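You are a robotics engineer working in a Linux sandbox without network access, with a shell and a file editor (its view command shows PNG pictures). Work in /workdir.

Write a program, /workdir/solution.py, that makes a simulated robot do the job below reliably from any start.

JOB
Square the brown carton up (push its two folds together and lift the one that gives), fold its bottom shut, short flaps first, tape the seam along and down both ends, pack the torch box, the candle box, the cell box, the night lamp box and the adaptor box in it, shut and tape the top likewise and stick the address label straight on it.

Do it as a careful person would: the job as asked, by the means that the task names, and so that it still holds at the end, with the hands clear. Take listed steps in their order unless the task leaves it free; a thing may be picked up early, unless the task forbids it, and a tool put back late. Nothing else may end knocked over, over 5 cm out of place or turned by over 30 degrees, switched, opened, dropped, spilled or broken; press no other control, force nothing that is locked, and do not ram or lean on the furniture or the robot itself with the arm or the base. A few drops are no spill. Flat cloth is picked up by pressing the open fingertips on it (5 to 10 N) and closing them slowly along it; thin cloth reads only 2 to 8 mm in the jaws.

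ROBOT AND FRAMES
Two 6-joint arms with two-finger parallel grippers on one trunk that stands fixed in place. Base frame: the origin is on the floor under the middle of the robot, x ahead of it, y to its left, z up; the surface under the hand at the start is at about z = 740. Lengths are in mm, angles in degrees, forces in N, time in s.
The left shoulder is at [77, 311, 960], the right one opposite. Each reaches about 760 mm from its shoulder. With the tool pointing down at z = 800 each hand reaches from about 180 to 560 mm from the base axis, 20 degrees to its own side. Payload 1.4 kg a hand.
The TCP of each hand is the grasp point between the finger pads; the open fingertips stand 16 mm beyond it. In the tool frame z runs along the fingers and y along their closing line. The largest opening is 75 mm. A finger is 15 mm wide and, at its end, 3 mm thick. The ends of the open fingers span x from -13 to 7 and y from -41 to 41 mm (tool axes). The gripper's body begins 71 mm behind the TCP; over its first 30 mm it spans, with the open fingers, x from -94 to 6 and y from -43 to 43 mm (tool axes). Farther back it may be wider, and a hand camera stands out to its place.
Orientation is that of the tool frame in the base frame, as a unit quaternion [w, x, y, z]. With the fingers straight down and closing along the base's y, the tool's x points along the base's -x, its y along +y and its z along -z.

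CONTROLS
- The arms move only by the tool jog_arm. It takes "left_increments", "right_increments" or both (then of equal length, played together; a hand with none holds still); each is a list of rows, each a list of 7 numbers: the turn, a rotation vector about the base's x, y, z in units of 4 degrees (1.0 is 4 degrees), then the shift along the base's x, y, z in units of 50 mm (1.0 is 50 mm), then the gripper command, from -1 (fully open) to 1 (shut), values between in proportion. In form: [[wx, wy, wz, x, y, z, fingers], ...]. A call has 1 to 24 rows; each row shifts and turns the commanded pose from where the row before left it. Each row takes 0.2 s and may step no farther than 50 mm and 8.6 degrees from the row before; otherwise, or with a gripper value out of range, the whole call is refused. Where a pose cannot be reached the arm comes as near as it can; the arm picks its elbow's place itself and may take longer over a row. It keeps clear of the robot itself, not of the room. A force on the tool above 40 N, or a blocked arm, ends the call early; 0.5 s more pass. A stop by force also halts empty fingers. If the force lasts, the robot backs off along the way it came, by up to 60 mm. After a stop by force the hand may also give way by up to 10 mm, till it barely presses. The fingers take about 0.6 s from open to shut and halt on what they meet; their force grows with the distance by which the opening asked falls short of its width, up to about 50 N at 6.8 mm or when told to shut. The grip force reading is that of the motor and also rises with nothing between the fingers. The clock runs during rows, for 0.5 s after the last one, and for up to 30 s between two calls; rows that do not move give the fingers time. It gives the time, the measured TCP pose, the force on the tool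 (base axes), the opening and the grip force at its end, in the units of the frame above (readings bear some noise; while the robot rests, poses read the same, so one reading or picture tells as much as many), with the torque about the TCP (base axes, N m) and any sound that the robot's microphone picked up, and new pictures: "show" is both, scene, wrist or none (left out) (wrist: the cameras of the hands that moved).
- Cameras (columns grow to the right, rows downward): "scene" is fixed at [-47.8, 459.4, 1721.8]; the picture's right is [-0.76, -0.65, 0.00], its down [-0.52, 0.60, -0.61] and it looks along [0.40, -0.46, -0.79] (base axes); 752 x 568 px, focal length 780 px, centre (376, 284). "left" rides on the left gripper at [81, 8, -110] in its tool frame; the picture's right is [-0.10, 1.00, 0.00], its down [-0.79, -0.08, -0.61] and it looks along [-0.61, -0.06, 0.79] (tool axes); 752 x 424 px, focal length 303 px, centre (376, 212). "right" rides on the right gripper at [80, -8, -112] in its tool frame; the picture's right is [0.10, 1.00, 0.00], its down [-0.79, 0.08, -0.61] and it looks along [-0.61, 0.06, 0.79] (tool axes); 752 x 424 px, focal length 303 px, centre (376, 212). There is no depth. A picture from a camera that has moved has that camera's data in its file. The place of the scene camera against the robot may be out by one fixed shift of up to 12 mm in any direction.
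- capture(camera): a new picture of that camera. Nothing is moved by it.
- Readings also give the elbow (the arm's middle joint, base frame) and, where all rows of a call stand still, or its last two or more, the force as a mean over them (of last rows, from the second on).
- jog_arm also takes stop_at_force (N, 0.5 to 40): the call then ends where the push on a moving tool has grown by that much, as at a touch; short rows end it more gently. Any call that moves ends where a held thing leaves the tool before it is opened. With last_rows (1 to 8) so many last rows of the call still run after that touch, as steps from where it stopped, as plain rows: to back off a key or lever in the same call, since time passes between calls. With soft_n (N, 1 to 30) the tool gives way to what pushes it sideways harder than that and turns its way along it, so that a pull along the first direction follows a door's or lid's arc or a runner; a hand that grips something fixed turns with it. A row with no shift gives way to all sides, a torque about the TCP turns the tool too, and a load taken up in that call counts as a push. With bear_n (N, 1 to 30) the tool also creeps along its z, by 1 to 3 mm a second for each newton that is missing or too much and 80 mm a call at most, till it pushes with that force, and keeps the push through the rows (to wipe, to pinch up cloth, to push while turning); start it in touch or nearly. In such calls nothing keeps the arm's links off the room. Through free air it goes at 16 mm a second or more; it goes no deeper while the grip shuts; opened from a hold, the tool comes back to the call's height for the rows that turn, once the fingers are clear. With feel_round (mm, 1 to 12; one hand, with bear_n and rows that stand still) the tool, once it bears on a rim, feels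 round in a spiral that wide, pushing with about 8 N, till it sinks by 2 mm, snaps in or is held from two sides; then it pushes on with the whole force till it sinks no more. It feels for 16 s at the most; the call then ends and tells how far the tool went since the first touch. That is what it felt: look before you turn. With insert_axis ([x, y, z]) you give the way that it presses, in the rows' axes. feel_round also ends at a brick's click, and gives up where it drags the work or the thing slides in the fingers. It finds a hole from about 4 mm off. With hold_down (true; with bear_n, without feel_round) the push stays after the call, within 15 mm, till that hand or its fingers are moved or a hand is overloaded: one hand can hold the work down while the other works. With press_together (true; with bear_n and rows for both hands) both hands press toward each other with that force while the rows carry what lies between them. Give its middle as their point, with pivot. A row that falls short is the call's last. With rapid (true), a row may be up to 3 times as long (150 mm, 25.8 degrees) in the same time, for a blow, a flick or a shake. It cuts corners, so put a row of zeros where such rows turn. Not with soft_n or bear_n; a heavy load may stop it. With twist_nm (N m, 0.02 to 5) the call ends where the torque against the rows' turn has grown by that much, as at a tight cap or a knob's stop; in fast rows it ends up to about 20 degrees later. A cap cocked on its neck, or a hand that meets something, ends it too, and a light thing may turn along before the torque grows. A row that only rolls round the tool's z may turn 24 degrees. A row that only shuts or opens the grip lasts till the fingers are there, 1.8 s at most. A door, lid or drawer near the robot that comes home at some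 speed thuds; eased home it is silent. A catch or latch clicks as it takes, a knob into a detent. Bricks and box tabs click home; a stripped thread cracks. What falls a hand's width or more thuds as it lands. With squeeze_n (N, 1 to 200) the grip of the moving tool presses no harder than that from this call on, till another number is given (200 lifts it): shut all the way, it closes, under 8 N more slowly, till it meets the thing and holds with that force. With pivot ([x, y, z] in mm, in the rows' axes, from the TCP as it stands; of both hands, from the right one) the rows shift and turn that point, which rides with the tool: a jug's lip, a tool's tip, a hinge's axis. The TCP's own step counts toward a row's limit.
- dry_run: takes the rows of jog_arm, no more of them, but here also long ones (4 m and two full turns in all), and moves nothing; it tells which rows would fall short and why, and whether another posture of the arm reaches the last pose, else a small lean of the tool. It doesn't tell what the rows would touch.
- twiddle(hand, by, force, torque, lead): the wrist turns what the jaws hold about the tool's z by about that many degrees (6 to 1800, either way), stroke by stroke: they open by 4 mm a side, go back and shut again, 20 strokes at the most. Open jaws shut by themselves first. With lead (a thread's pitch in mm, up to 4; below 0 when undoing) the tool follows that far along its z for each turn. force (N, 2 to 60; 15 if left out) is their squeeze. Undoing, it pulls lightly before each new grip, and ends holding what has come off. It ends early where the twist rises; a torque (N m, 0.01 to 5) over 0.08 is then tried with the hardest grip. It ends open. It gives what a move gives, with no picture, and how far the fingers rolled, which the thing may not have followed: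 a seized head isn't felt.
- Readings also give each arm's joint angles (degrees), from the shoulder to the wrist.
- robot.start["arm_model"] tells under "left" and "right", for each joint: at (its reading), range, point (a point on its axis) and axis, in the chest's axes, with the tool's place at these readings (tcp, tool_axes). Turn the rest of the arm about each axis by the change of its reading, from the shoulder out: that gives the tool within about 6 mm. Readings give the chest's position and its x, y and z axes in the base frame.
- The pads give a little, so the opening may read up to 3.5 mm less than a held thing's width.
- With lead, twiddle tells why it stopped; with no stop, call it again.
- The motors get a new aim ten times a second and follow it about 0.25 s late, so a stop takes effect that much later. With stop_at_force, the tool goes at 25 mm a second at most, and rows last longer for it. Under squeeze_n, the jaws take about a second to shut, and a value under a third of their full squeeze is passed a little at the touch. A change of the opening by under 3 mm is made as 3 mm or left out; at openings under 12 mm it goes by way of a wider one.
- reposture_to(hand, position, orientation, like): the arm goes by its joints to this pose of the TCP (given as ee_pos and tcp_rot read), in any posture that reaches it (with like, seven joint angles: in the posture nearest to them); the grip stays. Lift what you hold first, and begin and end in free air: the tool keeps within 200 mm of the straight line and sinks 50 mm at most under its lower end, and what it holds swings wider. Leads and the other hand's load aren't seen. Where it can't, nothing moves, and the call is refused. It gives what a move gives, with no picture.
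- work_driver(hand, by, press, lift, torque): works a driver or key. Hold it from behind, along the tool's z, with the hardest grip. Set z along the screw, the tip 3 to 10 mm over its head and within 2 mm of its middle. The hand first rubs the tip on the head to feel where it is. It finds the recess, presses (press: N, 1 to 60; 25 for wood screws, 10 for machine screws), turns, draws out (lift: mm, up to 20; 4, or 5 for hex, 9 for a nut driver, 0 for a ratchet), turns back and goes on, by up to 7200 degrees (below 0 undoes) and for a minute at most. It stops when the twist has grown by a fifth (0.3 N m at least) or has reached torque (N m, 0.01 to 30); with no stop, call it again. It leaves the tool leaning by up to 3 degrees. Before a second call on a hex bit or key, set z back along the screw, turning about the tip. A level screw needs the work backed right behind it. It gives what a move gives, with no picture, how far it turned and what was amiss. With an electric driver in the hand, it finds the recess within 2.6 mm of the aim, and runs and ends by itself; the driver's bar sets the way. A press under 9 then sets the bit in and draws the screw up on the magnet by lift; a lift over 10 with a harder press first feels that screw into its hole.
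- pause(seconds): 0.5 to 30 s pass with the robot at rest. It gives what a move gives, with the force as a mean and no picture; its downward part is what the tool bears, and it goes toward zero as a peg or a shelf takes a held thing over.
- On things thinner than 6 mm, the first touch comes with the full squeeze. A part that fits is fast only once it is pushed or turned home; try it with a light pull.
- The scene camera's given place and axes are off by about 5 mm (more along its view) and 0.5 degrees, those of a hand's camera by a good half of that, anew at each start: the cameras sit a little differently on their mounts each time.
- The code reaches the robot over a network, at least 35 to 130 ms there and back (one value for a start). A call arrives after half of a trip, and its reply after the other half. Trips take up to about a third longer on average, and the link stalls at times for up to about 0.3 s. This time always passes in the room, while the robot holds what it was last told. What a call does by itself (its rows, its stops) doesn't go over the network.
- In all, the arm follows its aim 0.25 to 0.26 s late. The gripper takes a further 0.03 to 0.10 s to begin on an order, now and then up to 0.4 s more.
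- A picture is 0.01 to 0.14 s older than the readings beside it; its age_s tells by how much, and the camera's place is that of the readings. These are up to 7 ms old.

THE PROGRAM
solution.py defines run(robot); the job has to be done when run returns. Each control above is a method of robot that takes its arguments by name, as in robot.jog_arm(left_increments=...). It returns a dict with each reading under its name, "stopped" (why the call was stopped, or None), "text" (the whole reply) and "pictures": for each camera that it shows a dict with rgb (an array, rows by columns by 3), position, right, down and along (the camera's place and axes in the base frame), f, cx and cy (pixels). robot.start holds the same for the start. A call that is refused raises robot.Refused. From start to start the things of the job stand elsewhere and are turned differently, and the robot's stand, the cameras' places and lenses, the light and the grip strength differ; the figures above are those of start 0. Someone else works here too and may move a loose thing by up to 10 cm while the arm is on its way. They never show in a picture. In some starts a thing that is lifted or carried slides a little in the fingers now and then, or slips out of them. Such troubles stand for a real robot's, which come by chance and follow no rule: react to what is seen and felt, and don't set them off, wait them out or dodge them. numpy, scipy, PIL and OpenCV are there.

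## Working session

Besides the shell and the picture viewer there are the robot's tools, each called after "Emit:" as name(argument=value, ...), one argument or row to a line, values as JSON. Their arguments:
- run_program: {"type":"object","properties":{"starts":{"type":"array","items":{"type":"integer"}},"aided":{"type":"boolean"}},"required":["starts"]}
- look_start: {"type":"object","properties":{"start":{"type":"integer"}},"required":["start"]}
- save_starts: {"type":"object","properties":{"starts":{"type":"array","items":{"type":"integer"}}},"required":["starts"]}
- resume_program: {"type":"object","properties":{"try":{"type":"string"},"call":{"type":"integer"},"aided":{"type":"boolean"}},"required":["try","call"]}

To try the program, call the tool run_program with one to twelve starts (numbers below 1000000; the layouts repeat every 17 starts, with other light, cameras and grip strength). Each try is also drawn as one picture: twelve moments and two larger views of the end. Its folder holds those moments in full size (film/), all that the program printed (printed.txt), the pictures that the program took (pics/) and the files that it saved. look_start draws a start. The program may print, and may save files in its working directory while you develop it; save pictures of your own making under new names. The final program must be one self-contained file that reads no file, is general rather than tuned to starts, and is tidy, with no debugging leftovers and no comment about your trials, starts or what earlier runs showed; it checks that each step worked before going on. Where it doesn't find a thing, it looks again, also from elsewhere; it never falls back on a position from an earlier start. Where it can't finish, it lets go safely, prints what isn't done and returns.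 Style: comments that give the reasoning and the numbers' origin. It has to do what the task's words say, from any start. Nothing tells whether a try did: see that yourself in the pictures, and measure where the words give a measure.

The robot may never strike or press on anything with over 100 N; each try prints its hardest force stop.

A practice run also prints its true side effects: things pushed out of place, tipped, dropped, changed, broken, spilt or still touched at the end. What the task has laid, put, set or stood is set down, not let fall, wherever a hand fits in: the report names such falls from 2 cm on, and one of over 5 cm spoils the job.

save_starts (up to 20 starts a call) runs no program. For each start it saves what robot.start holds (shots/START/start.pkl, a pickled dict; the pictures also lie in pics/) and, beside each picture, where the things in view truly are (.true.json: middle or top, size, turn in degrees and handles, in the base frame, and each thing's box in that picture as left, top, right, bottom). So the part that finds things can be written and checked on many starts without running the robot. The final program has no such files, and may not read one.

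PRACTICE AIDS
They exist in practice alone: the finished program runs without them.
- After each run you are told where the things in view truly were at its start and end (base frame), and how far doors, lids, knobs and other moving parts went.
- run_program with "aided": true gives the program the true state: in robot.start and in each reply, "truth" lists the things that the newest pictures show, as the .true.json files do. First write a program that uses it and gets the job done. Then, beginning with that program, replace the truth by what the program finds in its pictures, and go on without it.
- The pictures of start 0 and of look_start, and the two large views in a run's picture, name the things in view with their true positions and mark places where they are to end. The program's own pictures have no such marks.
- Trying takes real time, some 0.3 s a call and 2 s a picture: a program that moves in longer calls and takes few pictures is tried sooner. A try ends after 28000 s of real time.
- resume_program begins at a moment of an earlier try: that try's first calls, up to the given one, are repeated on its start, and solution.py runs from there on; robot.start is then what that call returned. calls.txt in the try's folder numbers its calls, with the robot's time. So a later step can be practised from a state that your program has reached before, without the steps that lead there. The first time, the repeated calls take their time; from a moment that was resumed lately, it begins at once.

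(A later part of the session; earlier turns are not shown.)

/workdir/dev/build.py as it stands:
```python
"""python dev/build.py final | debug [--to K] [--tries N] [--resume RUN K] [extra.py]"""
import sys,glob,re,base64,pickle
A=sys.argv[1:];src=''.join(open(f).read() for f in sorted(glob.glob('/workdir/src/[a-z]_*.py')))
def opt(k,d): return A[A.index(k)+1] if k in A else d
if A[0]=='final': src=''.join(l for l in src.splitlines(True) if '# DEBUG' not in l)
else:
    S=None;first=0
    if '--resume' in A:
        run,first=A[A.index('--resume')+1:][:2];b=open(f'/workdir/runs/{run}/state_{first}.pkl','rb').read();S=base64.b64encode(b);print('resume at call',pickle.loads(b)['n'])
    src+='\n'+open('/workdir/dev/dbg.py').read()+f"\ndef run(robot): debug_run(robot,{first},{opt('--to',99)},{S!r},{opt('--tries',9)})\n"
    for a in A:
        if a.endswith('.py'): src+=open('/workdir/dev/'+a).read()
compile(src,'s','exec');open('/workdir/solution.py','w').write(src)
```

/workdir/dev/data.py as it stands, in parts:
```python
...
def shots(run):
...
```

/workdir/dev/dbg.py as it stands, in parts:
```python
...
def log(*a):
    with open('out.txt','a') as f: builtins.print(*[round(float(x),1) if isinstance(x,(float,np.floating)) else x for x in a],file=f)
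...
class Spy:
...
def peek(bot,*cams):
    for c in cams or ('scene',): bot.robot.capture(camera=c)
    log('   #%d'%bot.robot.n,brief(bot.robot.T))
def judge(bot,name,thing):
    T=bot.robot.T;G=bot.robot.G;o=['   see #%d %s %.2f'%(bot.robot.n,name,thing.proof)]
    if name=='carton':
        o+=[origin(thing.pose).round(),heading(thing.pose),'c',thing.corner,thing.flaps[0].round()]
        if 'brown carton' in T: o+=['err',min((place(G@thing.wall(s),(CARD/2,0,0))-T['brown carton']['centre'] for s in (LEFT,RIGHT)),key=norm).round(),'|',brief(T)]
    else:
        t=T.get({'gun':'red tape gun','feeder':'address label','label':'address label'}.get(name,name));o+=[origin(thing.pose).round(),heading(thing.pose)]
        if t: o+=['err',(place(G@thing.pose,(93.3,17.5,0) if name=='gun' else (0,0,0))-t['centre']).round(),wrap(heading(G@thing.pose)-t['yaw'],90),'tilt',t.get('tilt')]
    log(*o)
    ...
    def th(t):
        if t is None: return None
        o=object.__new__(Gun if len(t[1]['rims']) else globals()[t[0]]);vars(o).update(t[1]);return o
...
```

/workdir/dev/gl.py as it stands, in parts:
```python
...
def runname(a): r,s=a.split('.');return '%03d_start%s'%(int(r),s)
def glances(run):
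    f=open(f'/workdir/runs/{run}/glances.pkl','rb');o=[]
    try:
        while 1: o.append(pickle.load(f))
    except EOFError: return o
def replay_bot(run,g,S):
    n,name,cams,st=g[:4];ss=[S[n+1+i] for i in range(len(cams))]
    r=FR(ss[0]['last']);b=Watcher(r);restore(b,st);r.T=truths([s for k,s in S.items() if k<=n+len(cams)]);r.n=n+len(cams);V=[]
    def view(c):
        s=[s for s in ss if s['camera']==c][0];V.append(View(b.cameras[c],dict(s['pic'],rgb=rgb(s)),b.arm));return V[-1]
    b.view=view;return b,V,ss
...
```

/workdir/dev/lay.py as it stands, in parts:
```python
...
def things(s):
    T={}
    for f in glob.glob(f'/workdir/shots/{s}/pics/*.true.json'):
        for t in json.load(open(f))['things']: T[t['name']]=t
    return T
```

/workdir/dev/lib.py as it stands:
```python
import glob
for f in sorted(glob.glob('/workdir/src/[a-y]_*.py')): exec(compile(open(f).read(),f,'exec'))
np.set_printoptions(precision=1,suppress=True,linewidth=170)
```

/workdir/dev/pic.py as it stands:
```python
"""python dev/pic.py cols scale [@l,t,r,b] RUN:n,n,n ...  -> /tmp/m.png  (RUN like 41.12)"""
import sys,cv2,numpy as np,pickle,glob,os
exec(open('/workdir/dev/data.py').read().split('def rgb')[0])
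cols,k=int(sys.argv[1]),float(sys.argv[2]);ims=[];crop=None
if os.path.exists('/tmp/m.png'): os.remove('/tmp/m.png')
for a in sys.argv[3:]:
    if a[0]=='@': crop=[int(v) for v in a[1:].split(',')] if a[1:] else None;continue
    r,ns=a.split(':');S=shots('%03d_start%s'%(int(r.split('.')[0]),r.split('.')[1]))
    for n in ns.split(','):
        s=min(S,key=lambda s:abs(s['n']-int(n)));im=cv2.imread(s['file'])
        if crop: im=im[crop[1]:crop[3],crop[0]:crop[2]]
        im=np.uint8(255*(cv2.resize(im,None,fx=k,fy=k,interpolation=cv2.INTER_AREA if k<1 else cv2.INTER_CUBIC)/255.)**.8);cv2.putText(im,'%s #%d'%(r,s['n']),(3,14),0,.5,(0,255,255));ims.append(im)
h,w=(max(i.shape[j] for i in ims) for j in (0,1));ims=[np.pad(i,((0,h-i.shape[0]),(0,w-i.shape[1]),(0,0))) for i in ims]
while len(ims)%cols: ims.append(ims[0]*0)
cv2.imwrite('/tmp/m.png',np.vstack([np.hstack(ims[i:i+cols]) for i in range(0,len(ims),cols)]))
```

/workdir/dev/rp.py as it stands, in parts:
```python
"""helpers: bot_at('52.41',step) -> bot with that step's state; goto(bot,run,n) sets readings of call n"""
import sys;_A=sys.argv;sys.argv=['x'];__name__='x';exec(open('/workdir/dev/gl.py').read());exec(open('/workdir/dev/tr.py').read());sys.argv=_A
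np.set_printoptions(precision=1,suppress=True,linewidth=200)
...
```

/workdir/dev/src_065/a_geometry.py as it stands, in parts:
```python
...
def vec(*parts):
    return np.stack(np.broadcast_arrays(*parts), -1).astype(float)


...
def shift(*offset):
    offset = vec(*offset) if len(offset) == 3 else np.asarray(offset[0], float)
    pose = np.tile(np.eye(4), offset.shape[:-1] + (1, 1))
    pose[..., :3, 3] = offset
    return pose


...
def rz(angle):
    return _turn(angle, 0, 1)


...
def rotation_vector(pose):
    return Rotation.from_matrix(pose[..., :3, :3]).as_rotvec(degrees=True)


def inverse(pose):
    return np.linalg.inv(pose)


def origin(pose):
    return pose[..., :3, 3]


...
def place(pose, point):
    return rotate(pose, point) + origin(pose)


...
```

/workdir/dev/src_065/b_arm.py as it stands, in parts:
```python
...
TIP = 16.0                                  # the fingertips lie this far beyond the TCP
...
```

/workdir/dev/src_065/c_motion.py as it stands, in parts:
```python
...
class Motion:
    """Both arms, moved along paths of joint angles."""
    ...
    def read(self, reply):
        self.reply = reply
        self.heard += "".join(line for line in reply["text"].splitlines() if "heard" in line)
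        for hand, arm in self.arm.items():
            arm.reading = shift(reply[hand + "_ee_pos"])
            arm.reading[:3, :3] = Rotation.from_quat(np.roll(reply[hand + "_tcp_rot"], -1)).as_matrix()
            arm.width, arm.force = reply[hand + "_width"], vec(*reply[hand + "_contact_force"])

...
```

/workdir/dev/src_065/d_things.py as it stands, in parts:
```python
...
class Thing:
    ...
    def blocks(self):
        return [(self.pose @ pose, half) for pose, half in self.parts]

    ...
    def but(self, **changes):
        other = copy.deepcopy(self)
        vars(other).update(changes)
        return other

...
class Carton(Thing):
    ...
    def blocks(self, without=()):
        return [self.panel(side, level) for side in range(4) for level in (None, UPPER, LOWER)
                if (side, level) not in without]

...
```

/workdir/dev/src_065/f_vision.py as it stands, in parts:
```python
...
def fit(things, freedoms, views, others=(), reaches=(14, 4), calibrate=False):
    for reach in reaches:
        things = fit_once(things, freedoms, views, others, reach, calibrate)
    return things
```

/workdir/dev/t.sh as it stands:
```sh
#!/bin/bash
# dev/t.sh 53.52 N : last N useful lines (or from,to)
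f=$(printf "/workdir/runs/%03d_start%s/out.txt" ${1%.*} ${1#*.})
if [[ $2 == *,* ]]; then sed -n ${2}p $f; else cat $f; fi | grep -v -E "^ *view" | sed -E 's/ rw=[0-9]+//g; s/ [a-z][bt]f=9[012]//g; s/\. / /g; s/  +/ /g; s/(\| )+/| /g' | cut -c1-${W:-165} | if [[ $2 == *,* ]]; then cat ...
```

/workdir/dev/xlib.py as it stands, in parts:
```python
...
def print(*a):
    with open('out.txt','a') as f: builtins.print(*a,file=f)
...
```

```bash
cd /workdir && grep -h -o '"name": "label feeder"[^}]*' shots/*/pics/*.true.json | head -3; grep -h -o '"name": "address label"[^}]*' shots/*/pics/*.true.json | head -2; cat > /tmp/q3.py <<'E'
import sys;sys.argv=['x'];__name__='x'
exec(open('/workdir/dev/gl.py').read())
np.set_printoptions(precision=1,suppress=True,linewidth=200)
ims=[]
for a in '67.105 67.103 67.104 67.115 67.102 67.109 64.96 64.88'.split():
    run=runname(a);S={s['n']:s for s in shots(run)}
    G=[g for g in glances(run) if g[1]=='feeder'][:3]
    for g in G:
        b,V,ss=replay_bot(run,g,S); views=[b.view(c) for c in g[2]]
        t=b.robot.T['address label']; th=b.things['feeder']
        true=inverse(b.robot.G)@shift(*t['centre'])@rz(t['yaw']+90)
        out=[a,g[0]]
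        for vs,fr in ((views,vec(50,50,0,0,0,20)),(views[:1],vec(50,50,20,0,0,20)),(views[:1],vec(50,50,20,3,3,20))):
            f=fit([th.but(pose=true)],[fr],vs,b.blocks('feeder','table'),(10,5,4))[0]
            d=inverse(true)@f.pose; out+=['|',round(f.proof,2),origin(d),rotation_vector(d)]
        print(*out)
E
export OMP_NUM_THREADS=1 OPENBLAS_NUM_THREADS=1; python /tmp/q3.py | sed -E 's/  +/ /g'
```

```text
"name": "address label", "centre": [618.0, -350.0, 815.0], "size": [76.0, 114.0, 0.0], "yaw": -74.0, "tilt": 0, "foot_top_z": [814.0, 816.0]
"name": "address label", "centre": [618.0, -350.0, 815.0], "size": [76.0, 114.0, 0.0], "yaw": -74.0, "tilt": 0, "foot_top_z": [814.0, 816.0]
67.105 722 | 0.87 [-0.5 -6.6 0. ] [-0. 0. -0.4] | 0.77 [-0.1 -6.4 -2.1] [-0. 0. -0.9] | 0.77 [-0.5 -7.4 -0.5] [-0.8 1.4 0.2]
67.105 726 | 0.91 [-2.8 -5.5 0. ] [ 0. -0. 0.7] | 0.88 [-2.6 -5.4 -0.7] [ 0. -0. 0.9] | 0.85 [-1.2 0.5 -1.5] [-1.1 -0. -1.5]
67.105 742 | 0.12 [-0.9 2.3 0. ] [ 0. -0. 6.1] | 0.12 [-2.1 1.3 -2.2] [ 0. -0. 6.1] | 0.14 [-1.7 5.9 -4.2] [ 0.1 -1. 5.4]
67.103 999 | 0.67 [-0.1 -4.4 0. ] [ 0. 0. -0.6] | 0.76 [-0.4 -4.7 -1.2] [ 0. 0. -1.] | 0.74 [-0.7 -5.4 -0.3] [-0.4 1.1 -0.3]
67.103 1002 | 0.81 [ 1. -4. 0.] [-0. -0. 0.] | 0.77 [ 0.6 -5.7 -0.6] [ 0. 0. -0.4] | 0.81 [-0. -6.9 1.1] [0.1 0.8 0.2]
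67.103 1006 | 0.81 [-2.1 -3.7 0. ] [-0. -0. 0.8] | 0.81 [-3.2 -4.8 1.6] [-0. -0. 0.7] | 0.71 [-6.3 -7. 3.8] [-1. -0.3 0.8]
67.104 704 | 0.85 [ 2.4 -0.3 0. ] [-0. 0. -0.7] | 0.76 [ 2.9 0.5 -2.9] [-0. 0. -1.1] | 0.75 [ 2.2 -0.4 -1.6] [-0.7 1.1 -0.3]
67.104 708 | 0.89 [-1. 1.4 0. ] [ 0. -0. 0.8] | 0.86 [-0.5 2.1 -1.2] [ 0. -0. 0.9] | 0.86 [ 0.4 2.7 -1.6] [1. 0.2 0.9]
67.115 783 | 0.68 [-1.3 -4.2 0. ] [ 0. 0. -0.1] | 0.65 [-2.5 -5.5 3.2] [-0. -0. 0.2] | 0.73 [-2. -4.7 0.5] [-0.1 1.2 -0.1]
67.115 787 | 0.86 [-4.6 -1. 0. ] [-0. -0. 0.7] | 0.68 [-5.4 -1.3 0.6] [-0. -0. 0.9] | 0.7 [-7.2 -3.2 1. ] [ 1. 1.3 -0.4]
67.102 890 | 0.7 [-0.2 -3.3 0. ] [ 0. 0. -0.4] | 0.72 [-3.5 -4.9 5.3] [-0. -0. 0.1] | 0.75 [-4.8 -5.3 5.5] [-0.1 2.8 0.3]
67.102 893 | 0.89 [-2.1 -3.1 0. ] [ 0. 0. -0.2] | 0.78 [-6.7 -5.2 5.4] [-0. -0. 0.2] | 0.9 [-7.9 -5.9 5.6] [ 0.8 1. -0.2]
67.102 897 | 0.83 [-6.9 -0. 0. ] [-0. -0. 0.3] | 0.83 [-7. -0.1 0.4] [-0. -0. 0.4] | 0.83 [-6.7 -0.5 0.6] [ 0.8 0.2 -0.1]
67.109 813 | 0.87 [ 2.1 -1. 0. ] [-0. -0. 0.4] | 0.74 [ 2.5 -0.6 -2. ] [-0. -0. 0.1] | 0.77 [ 1.8 -1.7 -0.4] [-0.4 1.1 0.9]
67.109 817 | 0.83 [-0.1 0.9 0. ] [-0. -0. 1.6] | 0.86 [ 0.9 2. -2. ] [-0. -0. 1.9] | 0.86 [ 2.1 3. -2.5] [1.1 0.1 2. ]
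64.96 726 | 0.82 [ 3. -3.9 0. ] [ 0. 0. -0.7] | 0.71 [ 2.5 -5. 2.5] [ 0. 0. -0.5] | 0.77 [ 1.4 -5.6 3.9] [-0.6 0.9 0.2]
64.96 730 | 0.88 [-0.8 0.6 0. ] [-0. -0. 1.] | 0.85 [-0.4 1.1 -1.1] [-0. -0. 1.4] | 0.85 [ 1. 2.2 -1.7] [ 1. -0. 1.5]
64.88 674 | 0.82 [-1. -6.4 0. ] [-0. 0. -0.6] | 0.78 [-0.9 -6.7 -1.2] [-0. 0. -0.7] | 0.77 [-1.5 -7.4 -0.5] [-0.8 1. -0.1]
64.88 678 | 0.83 [-4.1 -3.3 0. ] [ 0. -0. 0.8] | 0.86 [-3.7 -2.4 -0.9] [ 0. -0. 1.3] | 0.84 [-2.7 -1.5 -1.3] [1. 0.2 1.3]
```

```bash
cd /workdir && grep -n "^def peek" -A8 dev/dbg.py; cat > dev/x1.py <<'E'

_fingers=Motion.fingers
def fingers(bot,hand,opening,*a,**k):
    if sys._getframe(1).f_code.co_name=='take_label':
        L=bot.things['feeder'].pose
        for o in (30,22,14,7,0):
            w=_fingers(bot,hand,o,*a,**k);peek(bot,'right');log('  pinch',o,w,place(inverse(L)@bot.arm[hand].pose,(0,0,TIP)),bot.reply['right_contact_force'])
        return w
    return _fingers(bot,hand,opening,*a,**k)
Motion.fingers=fingers
E
python dev/build.py debug --resume 067_start105 15 --to 16 --tries 1 x1.py
```

```text
30:def peek(bot,*cams):
31-    for c in cams or ('scene',): bot.robot.capture(camera=c)
32-    log('   #%d'%bot.robot.n,brief(bot.robot.T))
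33-def judge(bot,name,thing):
34-    T=bot.robot.T;G=bot.robot.G;o=['   see #%d %s %.2f'%(bot.robot.n,name,thing.proof)]
35-    if name=='carton':
36-        o+=[origin(thing.pose).round(),heading(thing.pose),'c',thing.corner,thing.flaps[0].round()]
37-        if 'brown carton' in T: o+=['err',min((place(G@thing.wall(s),(CARD/2,0,0))-T['brown carton']['centre'] for s in (LEFT,RIGHT)),key=norm).round(),'|',brief(T)]
38-    else:
resume at call 716
```

Emit:
resume_program(
  try="067_start105",
  call=716,
  aided=true,
)

```text
start 105: the program ran to its end; ended at 1141 s after 33 calls; force stops 0; side effects: parcel label is still touched; picture: runs/068_start105/film.png
truly, at the start (base frame, mm): brown carton middle [467.0, -10.0, 742.0], turned -82.0 degrees; torch box middle [336.0, 298.0, 759.0], turned 4.0 degrees; brown carton inside top [423.0, -16.0, 818.0], turned -82.0 degrees; candle box middle [330.0, 175.0, 755.0], turned -66.0 degrees; cell box middle [512.0, 279.0, 752.0], turned -51.0 degrees; night lamp box middle [647.0, 275.0, 760.0], turned 104.0 degrees; adaptor box middle [643.0, 174.0, 760.0], turned 120.0 degrees; address label middle [659.0, -273.0, 815.0], turned -104.0 degrees; brown carton front bottom flap middle [379.0, -23.0, 742.0], turned to 0.0 degrees (shut 90.0, open 0.0); brown carton left bottom flap middle [378.0, 12.0, 748.0], turned to 0.0 degrees (shut 90.0, open 0.0); brown carton back bottom flap middle [401.0, -171.0, 751.0], turned to 0.0 degrees (shut 90.0, open 0.0); brown carton left wall middle [462.0, 25.0, 748.0], turned to 2.0 degrees (shut 90.0, open 0.0); brown carton back wall middle [489.0, -158.0, 751.0], turned to 178.0 degrees (shut 90.0, open 0.0); leaking battery middle [375.0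, 480.0, 771.0], turned -90.0 degrees; lantern hood middle [455.0, 630.0, 874.0], turned -90.0 degrees; lantern globe middle [455.0, 630.0, 834.0], turned -90.0 degrees
truly, at the end (base frame, mm): brown carton middle [415.0, 6.0, 792.0], turned 156.0 degrees; address label middle [353.0, -332.0, 1050.0], turned -152.0 degrees; brown carton right top flap middle [377.0, 109.0, 838.0], turned to 91.3 degrees (shut 90.0, open 0.0); leaking battery middle [375.0, 480.0, 771.0], turned -90.0 degrees; red tape gun middle [426.0, -436.0, 769.0], turned 12.0 degrees; brown carton back top flap middle [457.0, 114.0, 843.0], turned to 90.3 degrees (shut 90.0, open 0.0); brown carton right wall middle [342.0, 123.0, 792.0], turned to 87.4 degrees (shut 90.0, open 0.0); brown carton back wall middle [473.0, 149.0, 792.0], turned to 92.6 degrees (shut 90.0, open 0.0); lantern hood middle [455.0, 630.0, 874.0], turned -90.0 degrees; brown carton front top flap middle [431.0, 41.0, 843.0], turned to 90.3 degrees (shut 90.0, open 0.0); lantern globe middle [455.0, 630.0, 834.0], turned -90.0 degrees; brown carton right bottom flap middle [377.0, 109.0, 745.0], turned to 89.7 degrees (shut 90.0, open 0.0); scrap tray middle [525.0, 465.0, 755.0], turned -93.0 degrees; reflector middle [455.0, 630.0, 820.0], turned -90.0 degrees; lamp unit middle [455.0, 630.0, 821.0], turned -90.0 degrees; brown carton left top flap middle [510.0, 46.0, 839.0], turned to 90.0 degrees (shut 90.0, open 0.0)
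truly, parts that move: brown carton front bottom flap turns from 90 (shut) to 0 (open) degrees: 0 at the start, -3.8 to 90.4 on the way, 90 at the end; brown carton left bottom flap turns from 90 (shut) to 0 (open) degrees: 0 at the start, 0 to 149.1 on the way, 89.7 at the end; brown carton back bottom flap turns from 90 (shut) to 0 (open) degrees: 0 at the start, -9.3 to 90.4 on the way, 90 at the end; brown carton left wall turns from 90 (shut) to 0 (open) degrees: 2 at the start, 2 to 135 on the way, 87.4 at the end; brown carton back wall turns from 90 (shut) to 0 (open) degrees: 178 at the start, 45 to 178 on the way, 92.6 at the end; brown carton front top flap turns from 90 (shut) to 0 (open) degrees: 0 at the start, -18.9 to 90.4 on the way, 90.3 at the end; brown carton left top flap turns from 90 (shut) to 0 (open) degrees: 0 at the start, -2.5 to 100.8 on the way, 90 at the end; brown carton back top flap turns from 90 (shut) to 0 (open) degrees: 0 at the start, -17.9 to 90.4 on the way, 90.3 at the end
```

```bash
cd /workdir && dev/t.sh 68.105 22; python dev/pic.py 3 2.4 @280,20,490,250 68.105:732,734,736,738,740,744
```

```text
== 15 taking the label call 716 t=1104 cpu=0
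 see #721 carton 0.94 [443 80 791.] -24.4 c 92.1 [90 90 90 90.] err [-1 1 -2.] | [415, 6, 792] yaw 156.0 tilt 90 lw=87
 see #724 feeder 0.85 [ 658 -277 815.] -14.1 err [-2 -7 0.] -0.4 tilt 0
 plan take the label [12.3 26.2 0.8] risk 0.14
 see #728 feeder 0.88 [ 656 -272 815.] -12.6 err [-4 -2 0.] 1.0 tilt 0
 #735 [415, 6, 792] yaw 156.0 tilt 90 lw=87
 pinch 30 30.1 [-33.9 -0.3 -0.2] [-2.1, 0.7, 1.1]
 #737 [415, 6, 792] yaw 156.0 tilt 90 lw=87
 pinch 22 22.0 [-33.7 -0.4 -0.3] [-2.3, 0.2, 0.9]
 #739 [415, 6, 792] yaw 156.0 tilt 90 lw=87
 pinch 14 13.9 [-33.6 -0.6 -0.3] [-1.3, -0.6, 1.3]
 #741 [415, 6, 792] yaw 156.0 tilt 90 lw=87
 pinch 7 6.5 [-33.1 -0.6 1.8] [-2.7, 1.3, 3.4]
 #743 [415, 6, 792] yaw 156.0 tilt 90 lw=87
 pinch 0 0.3 [-28.2 0.6 9.1] [-1.3, 0.5, 1.5]
 shows white 0.00 [ 0 84.]
== end call 747 t=1137 cpu=2
 #749 [415, 6, 792] yaw 156.0 tilt 90 lw=87
END all done
```

View /tmp/m.png

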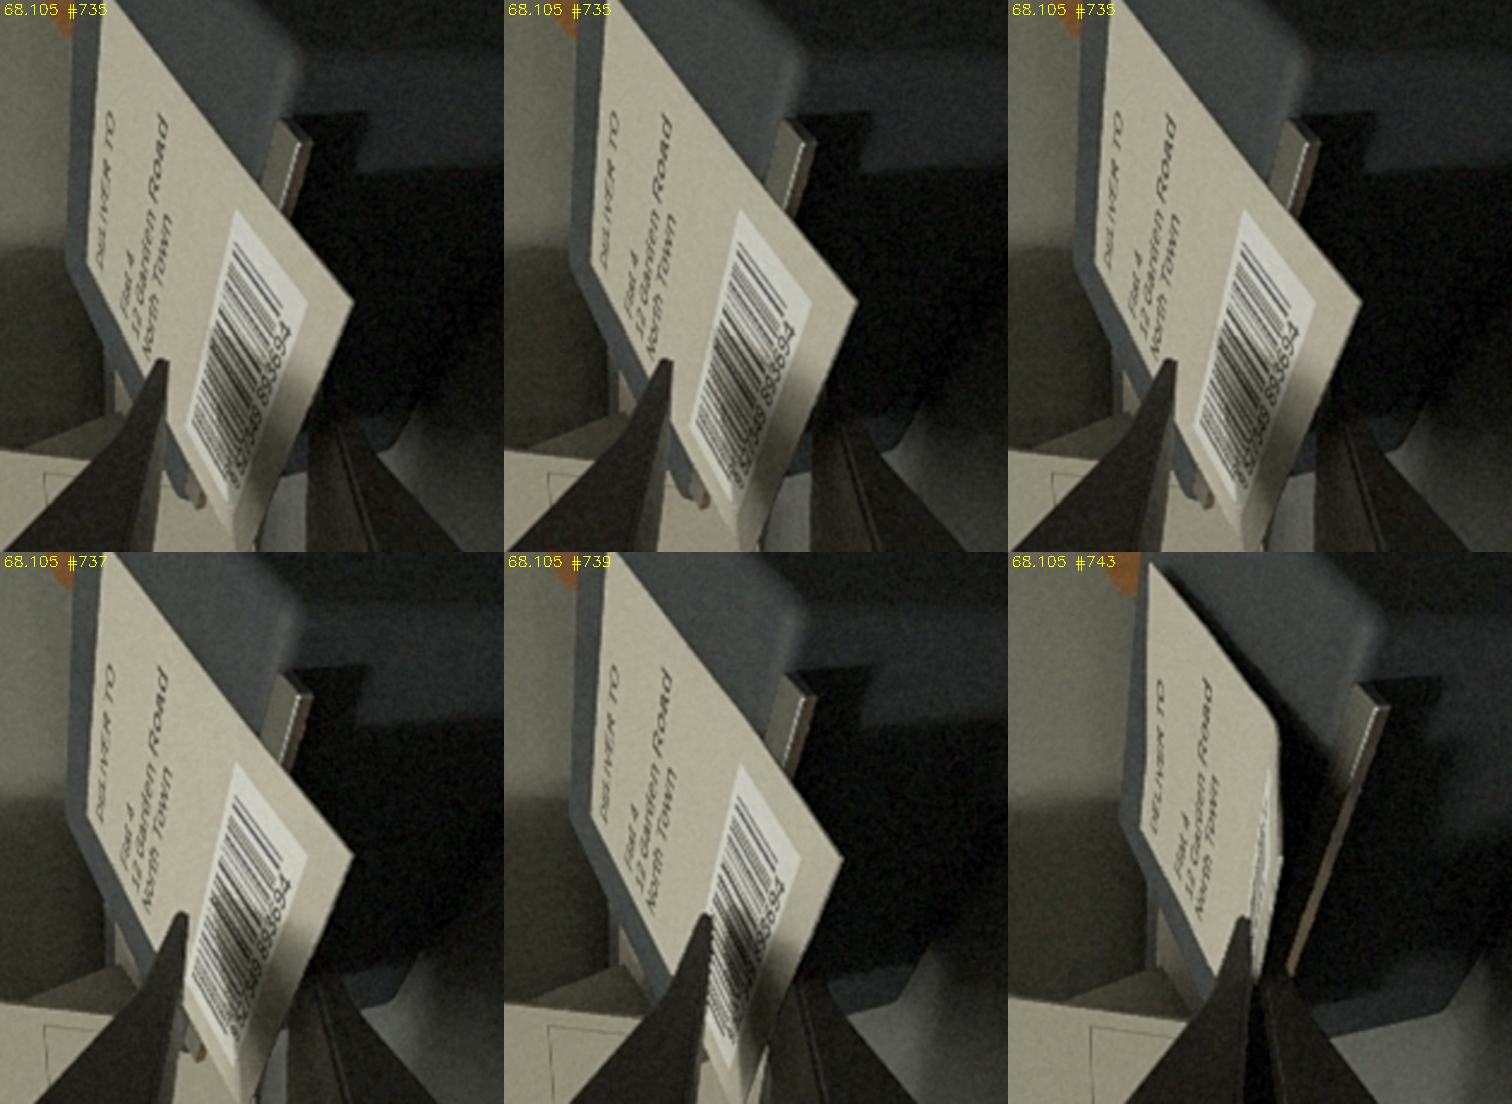

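```bash
cd /workdir && python dev/gl.py 67.103:1001,1004,1008,1015 | cut -c1-120
```

```text
67.103 False see #1001 feeder 0.67 [ 498. -196. 815.] -17.2 err [-1. -4. 0.] -0.6 tilt 0
67.103 True see #1004 feeder 0.80 [ 499. -196. 814.] -16.5 err [ 0. -4. -1.] 0.1 tilt 0
67.103 False see #1008 feeder 0.62 [ 501. -199. 814.] -18.9 err [ 2. -6. -1.] -2.3 tilt 0
67.103 False see #1015 feeder 0.49 [ 499. -193. 814.] -14.3 err [-0. -1. -1.] 2.3 tilt 0
```

View /tmp/m.png

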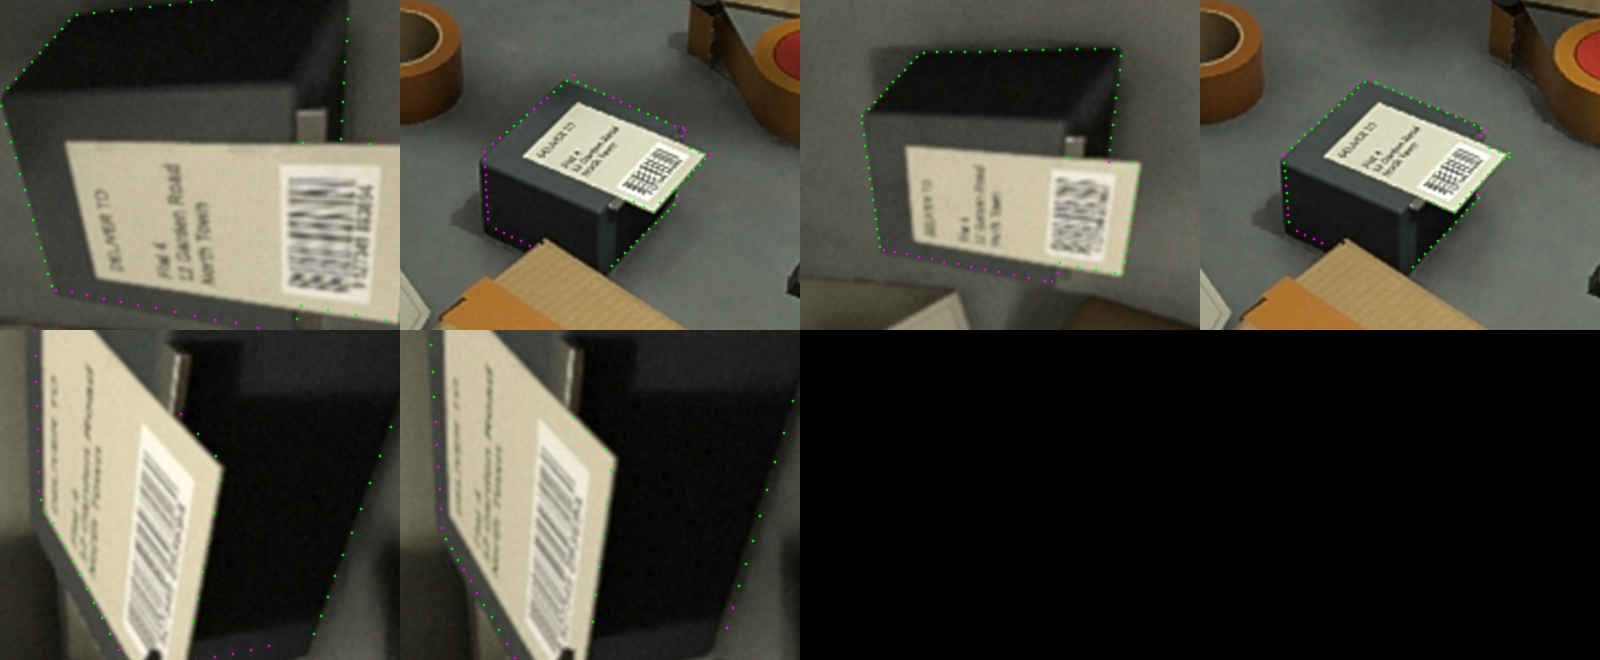

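```bash
cd /workdir && sed -n '/^class Outline/,/^def fit_once/p' src/f_*.py; sed -n '1,122p' src/d_*.py
```

```text
class Outline:
    """Points on the outline of a thing in one view, and the edges that cross near each."""

    def __init__(self, thing, view, others, reach):
        self.view, eye, looks = view, origin(view.pose), thing.looks()
        rows = []       # (frame's number, point, tangent, outward) in that frame
        for number, (colour, (pose, half)) in enumerate(looks):
            seen_from = place(inverse(pose), eye)
            for along, a, b, i, j in [(k, (k + 1) % 3, (k + 2) % 3, i, j)
                                      for k in range(3) for i in (-1, 1) for j in (-1, 1)]:
                # An edge is on the outline where just one of its two faces is turned to the camera.
                if colour and half[along] > 5 and (i * seen_from[a] > half[a]) != (j * seen_from[b] > half[b]):
                    tangent, outward = np.eye(3)[along], i * np.eye(3)[a] + j * np.eye(3)[b]
                    for t in np.linspace(3 - half[along], half[along] - 3, int(2 + half[along] ** 0.6)):
                        rows.append(np.r_[number, outward * half + t * tangent, tangent, outward])
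        for middle, radius in thing.rims:
            if place(inverse(thing.pose), eye)[2] > middle[2] + 20:
                for turned in rz(np.linspace(0, 360, int(6 + radius / 2), endpoint=False)):
                    rows.append(np.r_[-1, middle + radius * turned[:3, 0], turned[:3, 1], turned[:3, 0]])
        rows = np.reshape(rows, (-1, 10))
        self.numbers, self.local = rows[:, 0].astype(int), rows[:, 1:4]
        frames, points = self.frames(thing)[self.numbers], self.points(self.frames(thing))
        across = unit(np.cross(points - eye, rotate(frames, rows[:, 4:7])))
        across *= np.sign((across * rotate(frames, rows[:, 7:])).sum(-1))[:, None]

        def behind(step, blocks):
            return depth_along(eye, unit(points + step * across - eye), blocks) - norm(points - eye)

        # An edge in front of the thing itself counts if it stands well off it, and off the outline.
        close, wide = (behind(step, [b for _, b in looks]) for step in (0.7, 7))
        outer = np.isinf(close) & (self.numbers >= 0)
        inner = (close > 12) & (wide > 12) & np.isfinite(wide) | (self.numbers < 0)
        pixels = view.project(points)
        tangents = unit(view.project(points + rotate(frames, rows[:, 4:7])) - pixels)
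        normals = tangents[:, ::-1] * (1, -1)
        normals *= np.sign(((view.project(points + across) - pixels) * normals).sum(-1))[:, None]
        keep = (outer & np.isinf(wide) | inner & ~outer) & (behind(1, others) > -3)
        keep &= sample(view.free, pixels[:, None] + normals[:, None] * [[-4], [4]]).min(-1) > 0.99
        self.numbers, self.local, self.pixels, self.normals = (
            a[keep] for a in (self.numbers, self.local, pixels, normals))
        if keep.any():
            self.scan(tangents[keep], outer[keep], np.array([c for c, _ in looks])[self.numbers],
                      int(3 + reach * view.focal / norm(points - eye).mean()), min(0.4, 2 / reach))

    def scan(self, tangents, outer, colours, reach, stray):
        """Across each point: where the picture changes most (`at`, in pixels) and how clearly.

        An edge where the thing's colour does not end counts by `stray` only."""
        steps = np.arange(-reach - 3, reach + 4)
        line = self.pixels[:, None] + self.normals[:, None] * steps[:, None]
        rgb = sum(sample(self.view.rgb, line + t * tangents[:, None]) for t in (-2, 0, 2)) / 3
        shades = shades_of(rgb)
        change = norm(rgb[:, 2:] - rgb[:, :-2])
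        before, here, after = change[:, 1:-3], change[:, 2:-2], change[:, 3:-1]
        self.at = steps[3:-3] + 0.5 * (after - before) / np.maximum(2 * here - before - after, 1e-6)
        # Brightness counts for less than colour, since shadows change it too.
        contrast = norm((shades[:, 4:-2] - shades[:, 2:-4]) * (1, 1, 0.4))
        free = sample(self.view.free, line) > 0.99
        self.clear = (here >= before) * (here > after) * free[:, :-6] * free[:, 6:] / (1 + 0.01 / (contrast**2 + 1e-9))
        for colour in set(colours[outer]):
            has = self.view.colour(colour, rgb)
            right = outer & (colours == colour)
            self.clear[right] *= (stray + 1.2 * has[:, :-6] * (1 - has[:, 6:]))[right]
            if colour == "black":   # its yellow print shows better than its edges, but lies within them
                beyond = np.maximum.accumulate(self.view.colour("yellow", rgb)[:, ::-1], 1)[:, ::-1]
                self.clear[right] *= 1 - beyond[right, 6:]

    @staticmethod
    def frames(thing):
        return np.array([pose for _, (pose, _) in thing.looks()] + [thing.pose])

    def points(self, frames):
        return place(frames[self.numbers], self.local)

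    def offsets(self, frames, pose):
        """By how many pixels the points move outward, with the thing and the camera placed so."""
        return ((self.view.project(self.points(frames), pose) - self.pixels) * self.normals).sum(-1)

    def match(self, offsets, blur):
        """The edge that each point is drawn to, and how surely (0 to 1) there is one."""
        pull = self.clear * np.exp(-0.5 * np.minimum(((self.at - offsets[:, None]) / blur) ** 2, 50))
        total = pull.sum(-1) + 1e-9
        return (pull * self.at).sum(-1) / total, total / (total + 0.15)


def fit_once(things, freedoms, views, others, reach, calibrate):
# ---------------------------------------------------------------------------------------------
# The things of the job, each made of blocks. Their sizes are those of the real things.
# ---------------------------------------------------------------------------------------------

TABLE, TABLE_SIZE = 740.0, vec(700, 930, 1)
LENGTH, WIDTH, DEPTH, FLAP, CARD = 220.0, 150.0, 102.0, 75.0, 3.5   # from crease to crease
FAR, LEFT, NEAR, RIGHT = range(4)       # the carton's sides, counted round its z from its +x
UPPER, LOWER = range(2)
BOXES = {"torch box": (125, 38, 38), "candle box": (130, 46, 30), "cell box": (68, 48, 24),
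         "night lamp box": (75, 50, 40), "adaptor box": (66, 50, 40)}
BOX_COLOURS = dict(zip(BOXES, ("black", "white", "orange", "blue", "green")))
LABEL, LABEL_LEVEL = vec(114, 76, 0.3), TABLE + 75
BOARD_LEAN, BOARD_LEVEL = 30.0, TABLE + 133

# The tape gun lies on its side. Its origin is the middle of the handle; x runs toward the roller.
GUN_LEVEL = TABLE + 29
HANDLE = vec(128, 19.5, 31)
ROLL, ROLL_RADIUS, HUB_RADIUS = vec(129.3, 26.3, 0), 54.0, 37.0
ROLLER, ROLLER_RADIUS = vec(234.2, -33.2, 0), 12.0
GUN_WEIGHT, GUN_BALANCE = 4.0, vec(135, 15, 0)
ON_NOSE = rx(-90) @ rz(45)      # standing on roll and roller, with the handle in the air


def block(middle, size):
    return shift(middle), vec(*size) / 2


# The robot's own deck, mast and arm mounts, which it refuses to touch.
BODY = [block((0, 0, 832), (330, 900, 66)), block((0, 0, 1300), (80, 80, 900)),
        block((60, 300, 930), (100, 100, 120)), block((60, -300, 930), (100, 100, 120))]


class Thing:
    """A rigid thing, made of the blocks `parts`. In a picture it is found by its `marks` and
    measured by the outline of its `skin`, both lists of (colour, block), and by its `rims`, which
    are circles (middle, radius). A block of no colour only hides others."""

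    hand = None

    def __init__(self, pose, parts, skin=(), marks=(), rims=()):
        self.pose, self.parts, self.skin, self.marks, self.rims = pose, parts, skin, marks, rims

    def blocks(self):
        return [(self.pose @ pose, half) for pose, half in self.parts]

    def looks(self):
        return [(colour, (self.pose @ pose, half)) for colour, (pose, half) in self.skin]

    def but(self, **changes):
        other = copy.deepcopy(self)
        vars(other).update(changes)
        return other

    def away_from(self, other):
        """How far it lies from another copy of itself, at the corner that differs most."""
        return norm(corners(self.blocks()) - corners(other.blocks())).max()

    def tumbled(self):
        """The other ways in which it could lie here after a mishap."""
        return []

    def varied(self, by):
        """A copy, shifted (three numbers) and turned (three more) about its origin, or in the axes
        of the hand that holds it."""
        axes = shift(origin(self.pose)) if self.hand is None else self.hand
        return self.but(pose=axes @ twist(by) @ inverse(axes) @ self.pose)


class Box(Thing):
    """One of the boxes to pack. Its `size` is taken along the axes of its pose."""

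    def __init__(self, name, pose, size=None):
        self.name, self.size, colour = name, vec(*BOXES[name]) if size is None else size, BOX_COLOURS[name]
        body, lid = block((0, 0, 0), self.size), block(self.size * (0, 0, 0.5), self.size * (1, 1, 0.01))
        # The white box's sides are as grey as the table, and the black one is known by its print.
        shown = lid if colour == "white" else body
        super().__init__(pose, [body], [(colour, shown)], [("yellow" if colour == "black" else colour, shown)])

    def reframed(self, turn):
        """The same box, described in axes that are turned by right angles."""
        return Box(self.name, self.pose @ turn, np.abs(rotate(inverse(turn), self.size)))

    def tumbled(self):
        sizes = [self.size[list(order)] for order in ((0, 1, 2), (0, 2, 1), (2, 1, 0))]
        return [Box(self.name, levelled(self.pose, TABLE + size[2] / 2), size) for size in sizes]


class Gun(Thing):
    def __init__(self, pose):
        handle, hub = block((4, 0, 0), HANDLE), block(ROLL + (0, 0, 24), (52, 52, 2))
        roll = [(shift(ROLL) @ rz(angle), vec(47, 27, 28)) for angle in (0, 60, 120)]
        rims = [(middle + (0, 0, 25), radius)
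                for middle, radius in ((ROLL, ROLL_RADIUS), (ROLL, HUB_RADIUS), (ROLLER, ROLLER_RADIUS))]
        super().__init__(pose, [handle, block(ROLLER + (-18, 10, 0), (60, 44, 56))] + roll,
                         [("red", handle)], [("red", handle), ("red", hub)], rims)
        if self.lie():      # the rims may not show then, and the steel plate hides what is behind it
            plate = [block((102, 11, -28), (106, 58, 2)), (shift(178, -12, -28) @ rz(-25), vec(55, 24, 1))]
            self.skin += [("orange", (shift(ROLL) @ rz(angle), vec(53, 14, 24))) for angle in range(0, 180, 30)]
            self.skin += [(None, part) for part in plate]
            self.marks = [("red", handle)] + [("orange", part) for part in roll]

    def lie(self):
        """By how much the handle's upper side is turned from the right one: 0, 90, 180 or 270."""
        return 90 * (round(atan2(-self.pose[2, 1], self.pose[2, 2]) / 90) % 4)

    def tumbled(self):
        """It can lie on either side, or stand on any two of handle, roll and roller."""
        turns = np.eye(4), rx(180) @ ry(4), rx(90) @ rz(7), rx(-90) @ rz(-21.5), ON_NOSE
        return [Gun(grounded(self, levelled(self.pose) @ turn)) for turn in turns]


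def label_at(pose):
    sheet = block((0, 0, 0), LABEL)
    return Thing(pose, [sheet], [("white", sheet)])


def feeder_at(pose):
    """The label feeder. Its origin is the middle of the label, which sticks out toward -x."""
    label, body = block((0, 0, 0), LABEL), block((32, 0, -38), (109, 113, 74))
    return Thing(pose, [label, body], [("white", label), ("black", body)])
```

```bash
cd /workdir && W=200 dev/t.sh 67.118 296,330;  W=200 dev/t.sh 67.118 385,412
```

```text
 why | wall:4 wall:3 | |
 #533 [420, 52, 792] yaw 152.0 tilt 90 lw=92
 slot ('tor', array([ 40., -35., -27.]), 3)
== 7 packing the candle box call 533 t=822 cpu=92
 see #536 candle box 0.92 [677 79 755.] -43.5 err [3 4 0.] 0.2 tilt 0
 drag candle box left [ -1.6 0.1 -55.3 55 ] risk 2.03
 why risk25:22 risk70:1 | palm:6 | palm:5
 plan move the candle box [ 10 50.6 -10.2 1.4 439.2 -60.9 -11.1] risk 1.74
 why | risk150:-61 palm:6 arm:7 | palm:3 | |
 by left 0
 see #539 candle box 0.93 [678 72 755.] -44.1 err [ 5 -2 0.] -0.4 tilt 0
 >> 542 the left forearm leant on something, up to 6 N
 >> 543 the left forearm leant on something, up to 4 N
 width 46.9
 >> 545 stopped in row 4 (left hand): the arm was blocked (hand on something outside); the commanded pose is now the measured one
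!! TROUBLE stopped in row 4 (left hand): the arm was blocked (hand on something outside); the commanded pose is now the measured one
 #548 [380, 42, 792] yaw 162.0 tilt 90 btf=2 lw=92
 >> 551 stopped in row 2 (left hand): the arm was blocked; the commanded pose is now the measured one
!! TROUBLE in let_go stopped in row 2 (left hand): the arm was blocked; the commanded pose is now the measured one
 >> 562 stopped in row 6 (left hand): the arm was blocked; the commanded pose is now the measured one
!! TROUBLE in let_go stopped in row 6 (left hand): the arm was blocked; the commanded pose is now the measured one
 see #571 carton 0.97 [418 111 793.] -19.2 c 88.3 [-2 -1 2 1.] err [-1 1 1.] | [380, 42, 792] yaw 162.0 tilt 90 btf=2 lw=92
 see #575 candle box 0.95 [675 67 755.] -43.6 err [3 3 0.] 0.1 tilt 0
 plan move the candle box [-10 43.5 1.8 -1.3 443.7 -65.2 -18.7] risk 0.57
 why risk150:-65 | |
 by left 0
 see #578 candle box 0.93 [675 62 755.] -44.0 err [ 2 -2 0.] -0.3 tilt 0
 width 46.2
 plan pack the candle box [ -3.7 13.7 7.8 -18.8 -25.1 -23.4 -12.2 -0.9 7.2] risk 0.86
 why wall:4 wall:3 | wall:4 rim:4 rim:4 | |
 see #593 candle box 0.67 [443 -63 755.] -20.1 err [-6 6 0.] -0.4 tilt 0
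 held night lamp box [-0 -0.2 0.5] [ 0.2 -0.5 -0.1] 1.1
 see #727 night lamp box 0.92 [507 86 968.] -21.3 err [2 2 1.] 0.4 tilt 0
 see #727 night lamp box 0.92 [507 87 969.] -21.3 err [2 3 2.] 0.4 tilt 0
 see #730 carton 0.95 [457 108 794.] -22.1 c 88.1 [-0 1 2 3.] err [-2 2 1.] | [416, 40, 792] yaw 159.0 tilt 90 lw=92
 plan pack the night lamp box [ 12 -2.9 -9.6 -10.4 -10.7 -8.1 0.3] risk 0.49
 why rim:9 | rim:7 | |
 #738 [416, 40, 792] yaw 159.0 tilt 90 lw=92
 slot ('nig', array([ 56., -32., 12.]), 0)
== 10 packing the adaptor box call 738 t=1124 cpu=140
 see #741 adaptor box 0.94 [703 -46 760.] 77.6 err [ 2 -2 0.] -0.7 tilt 0
 plan move the adaptor box [-10 51.5 -17 -7.9 416.3 -51 16.8] risk 1.01
 why risk150:-51 | |
 by right 0
 see #745 adaptor box 0.88 [752 -19 760.] 74.5 err [-3 2 0.] -1.8 tilt 0
!! TROUBLE the adaptor box has been moved
 #746 [416, 40, 792] yaw 159.0 tilt 90 lw=92
 see #753 carton 0.96 [459 108 793.] -22.0 c 88.2 [-0 0 1 3.] err [0 1 1.] | [416, 40, 792] yaw 159.0 tilt 90 lw=92
 see #757 adaptor box 0.91 [759 -22 760.] 76.0 err [ 5 -1 0.] -0.3 tilt 0
 drag adaptor box right [-64.7 70 22.3 55 ] risk 1385.90
 why risk70:33 | joint:-22 | joint:-12 palm:0
 plan move the adaptor box [-10 59.4 20 12 414.2 -43.8 -19.9] risk 39.28
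 why risk150:-44 grip_risk4:-9 | joint:-10 palm:-6 | grip_risk4:-9 | palm:-7 | |
!! TROUBLE no room to move the adaptor box
 #758 [416, 40, 792] yaw 159.0 tilt 90 lw=92
```

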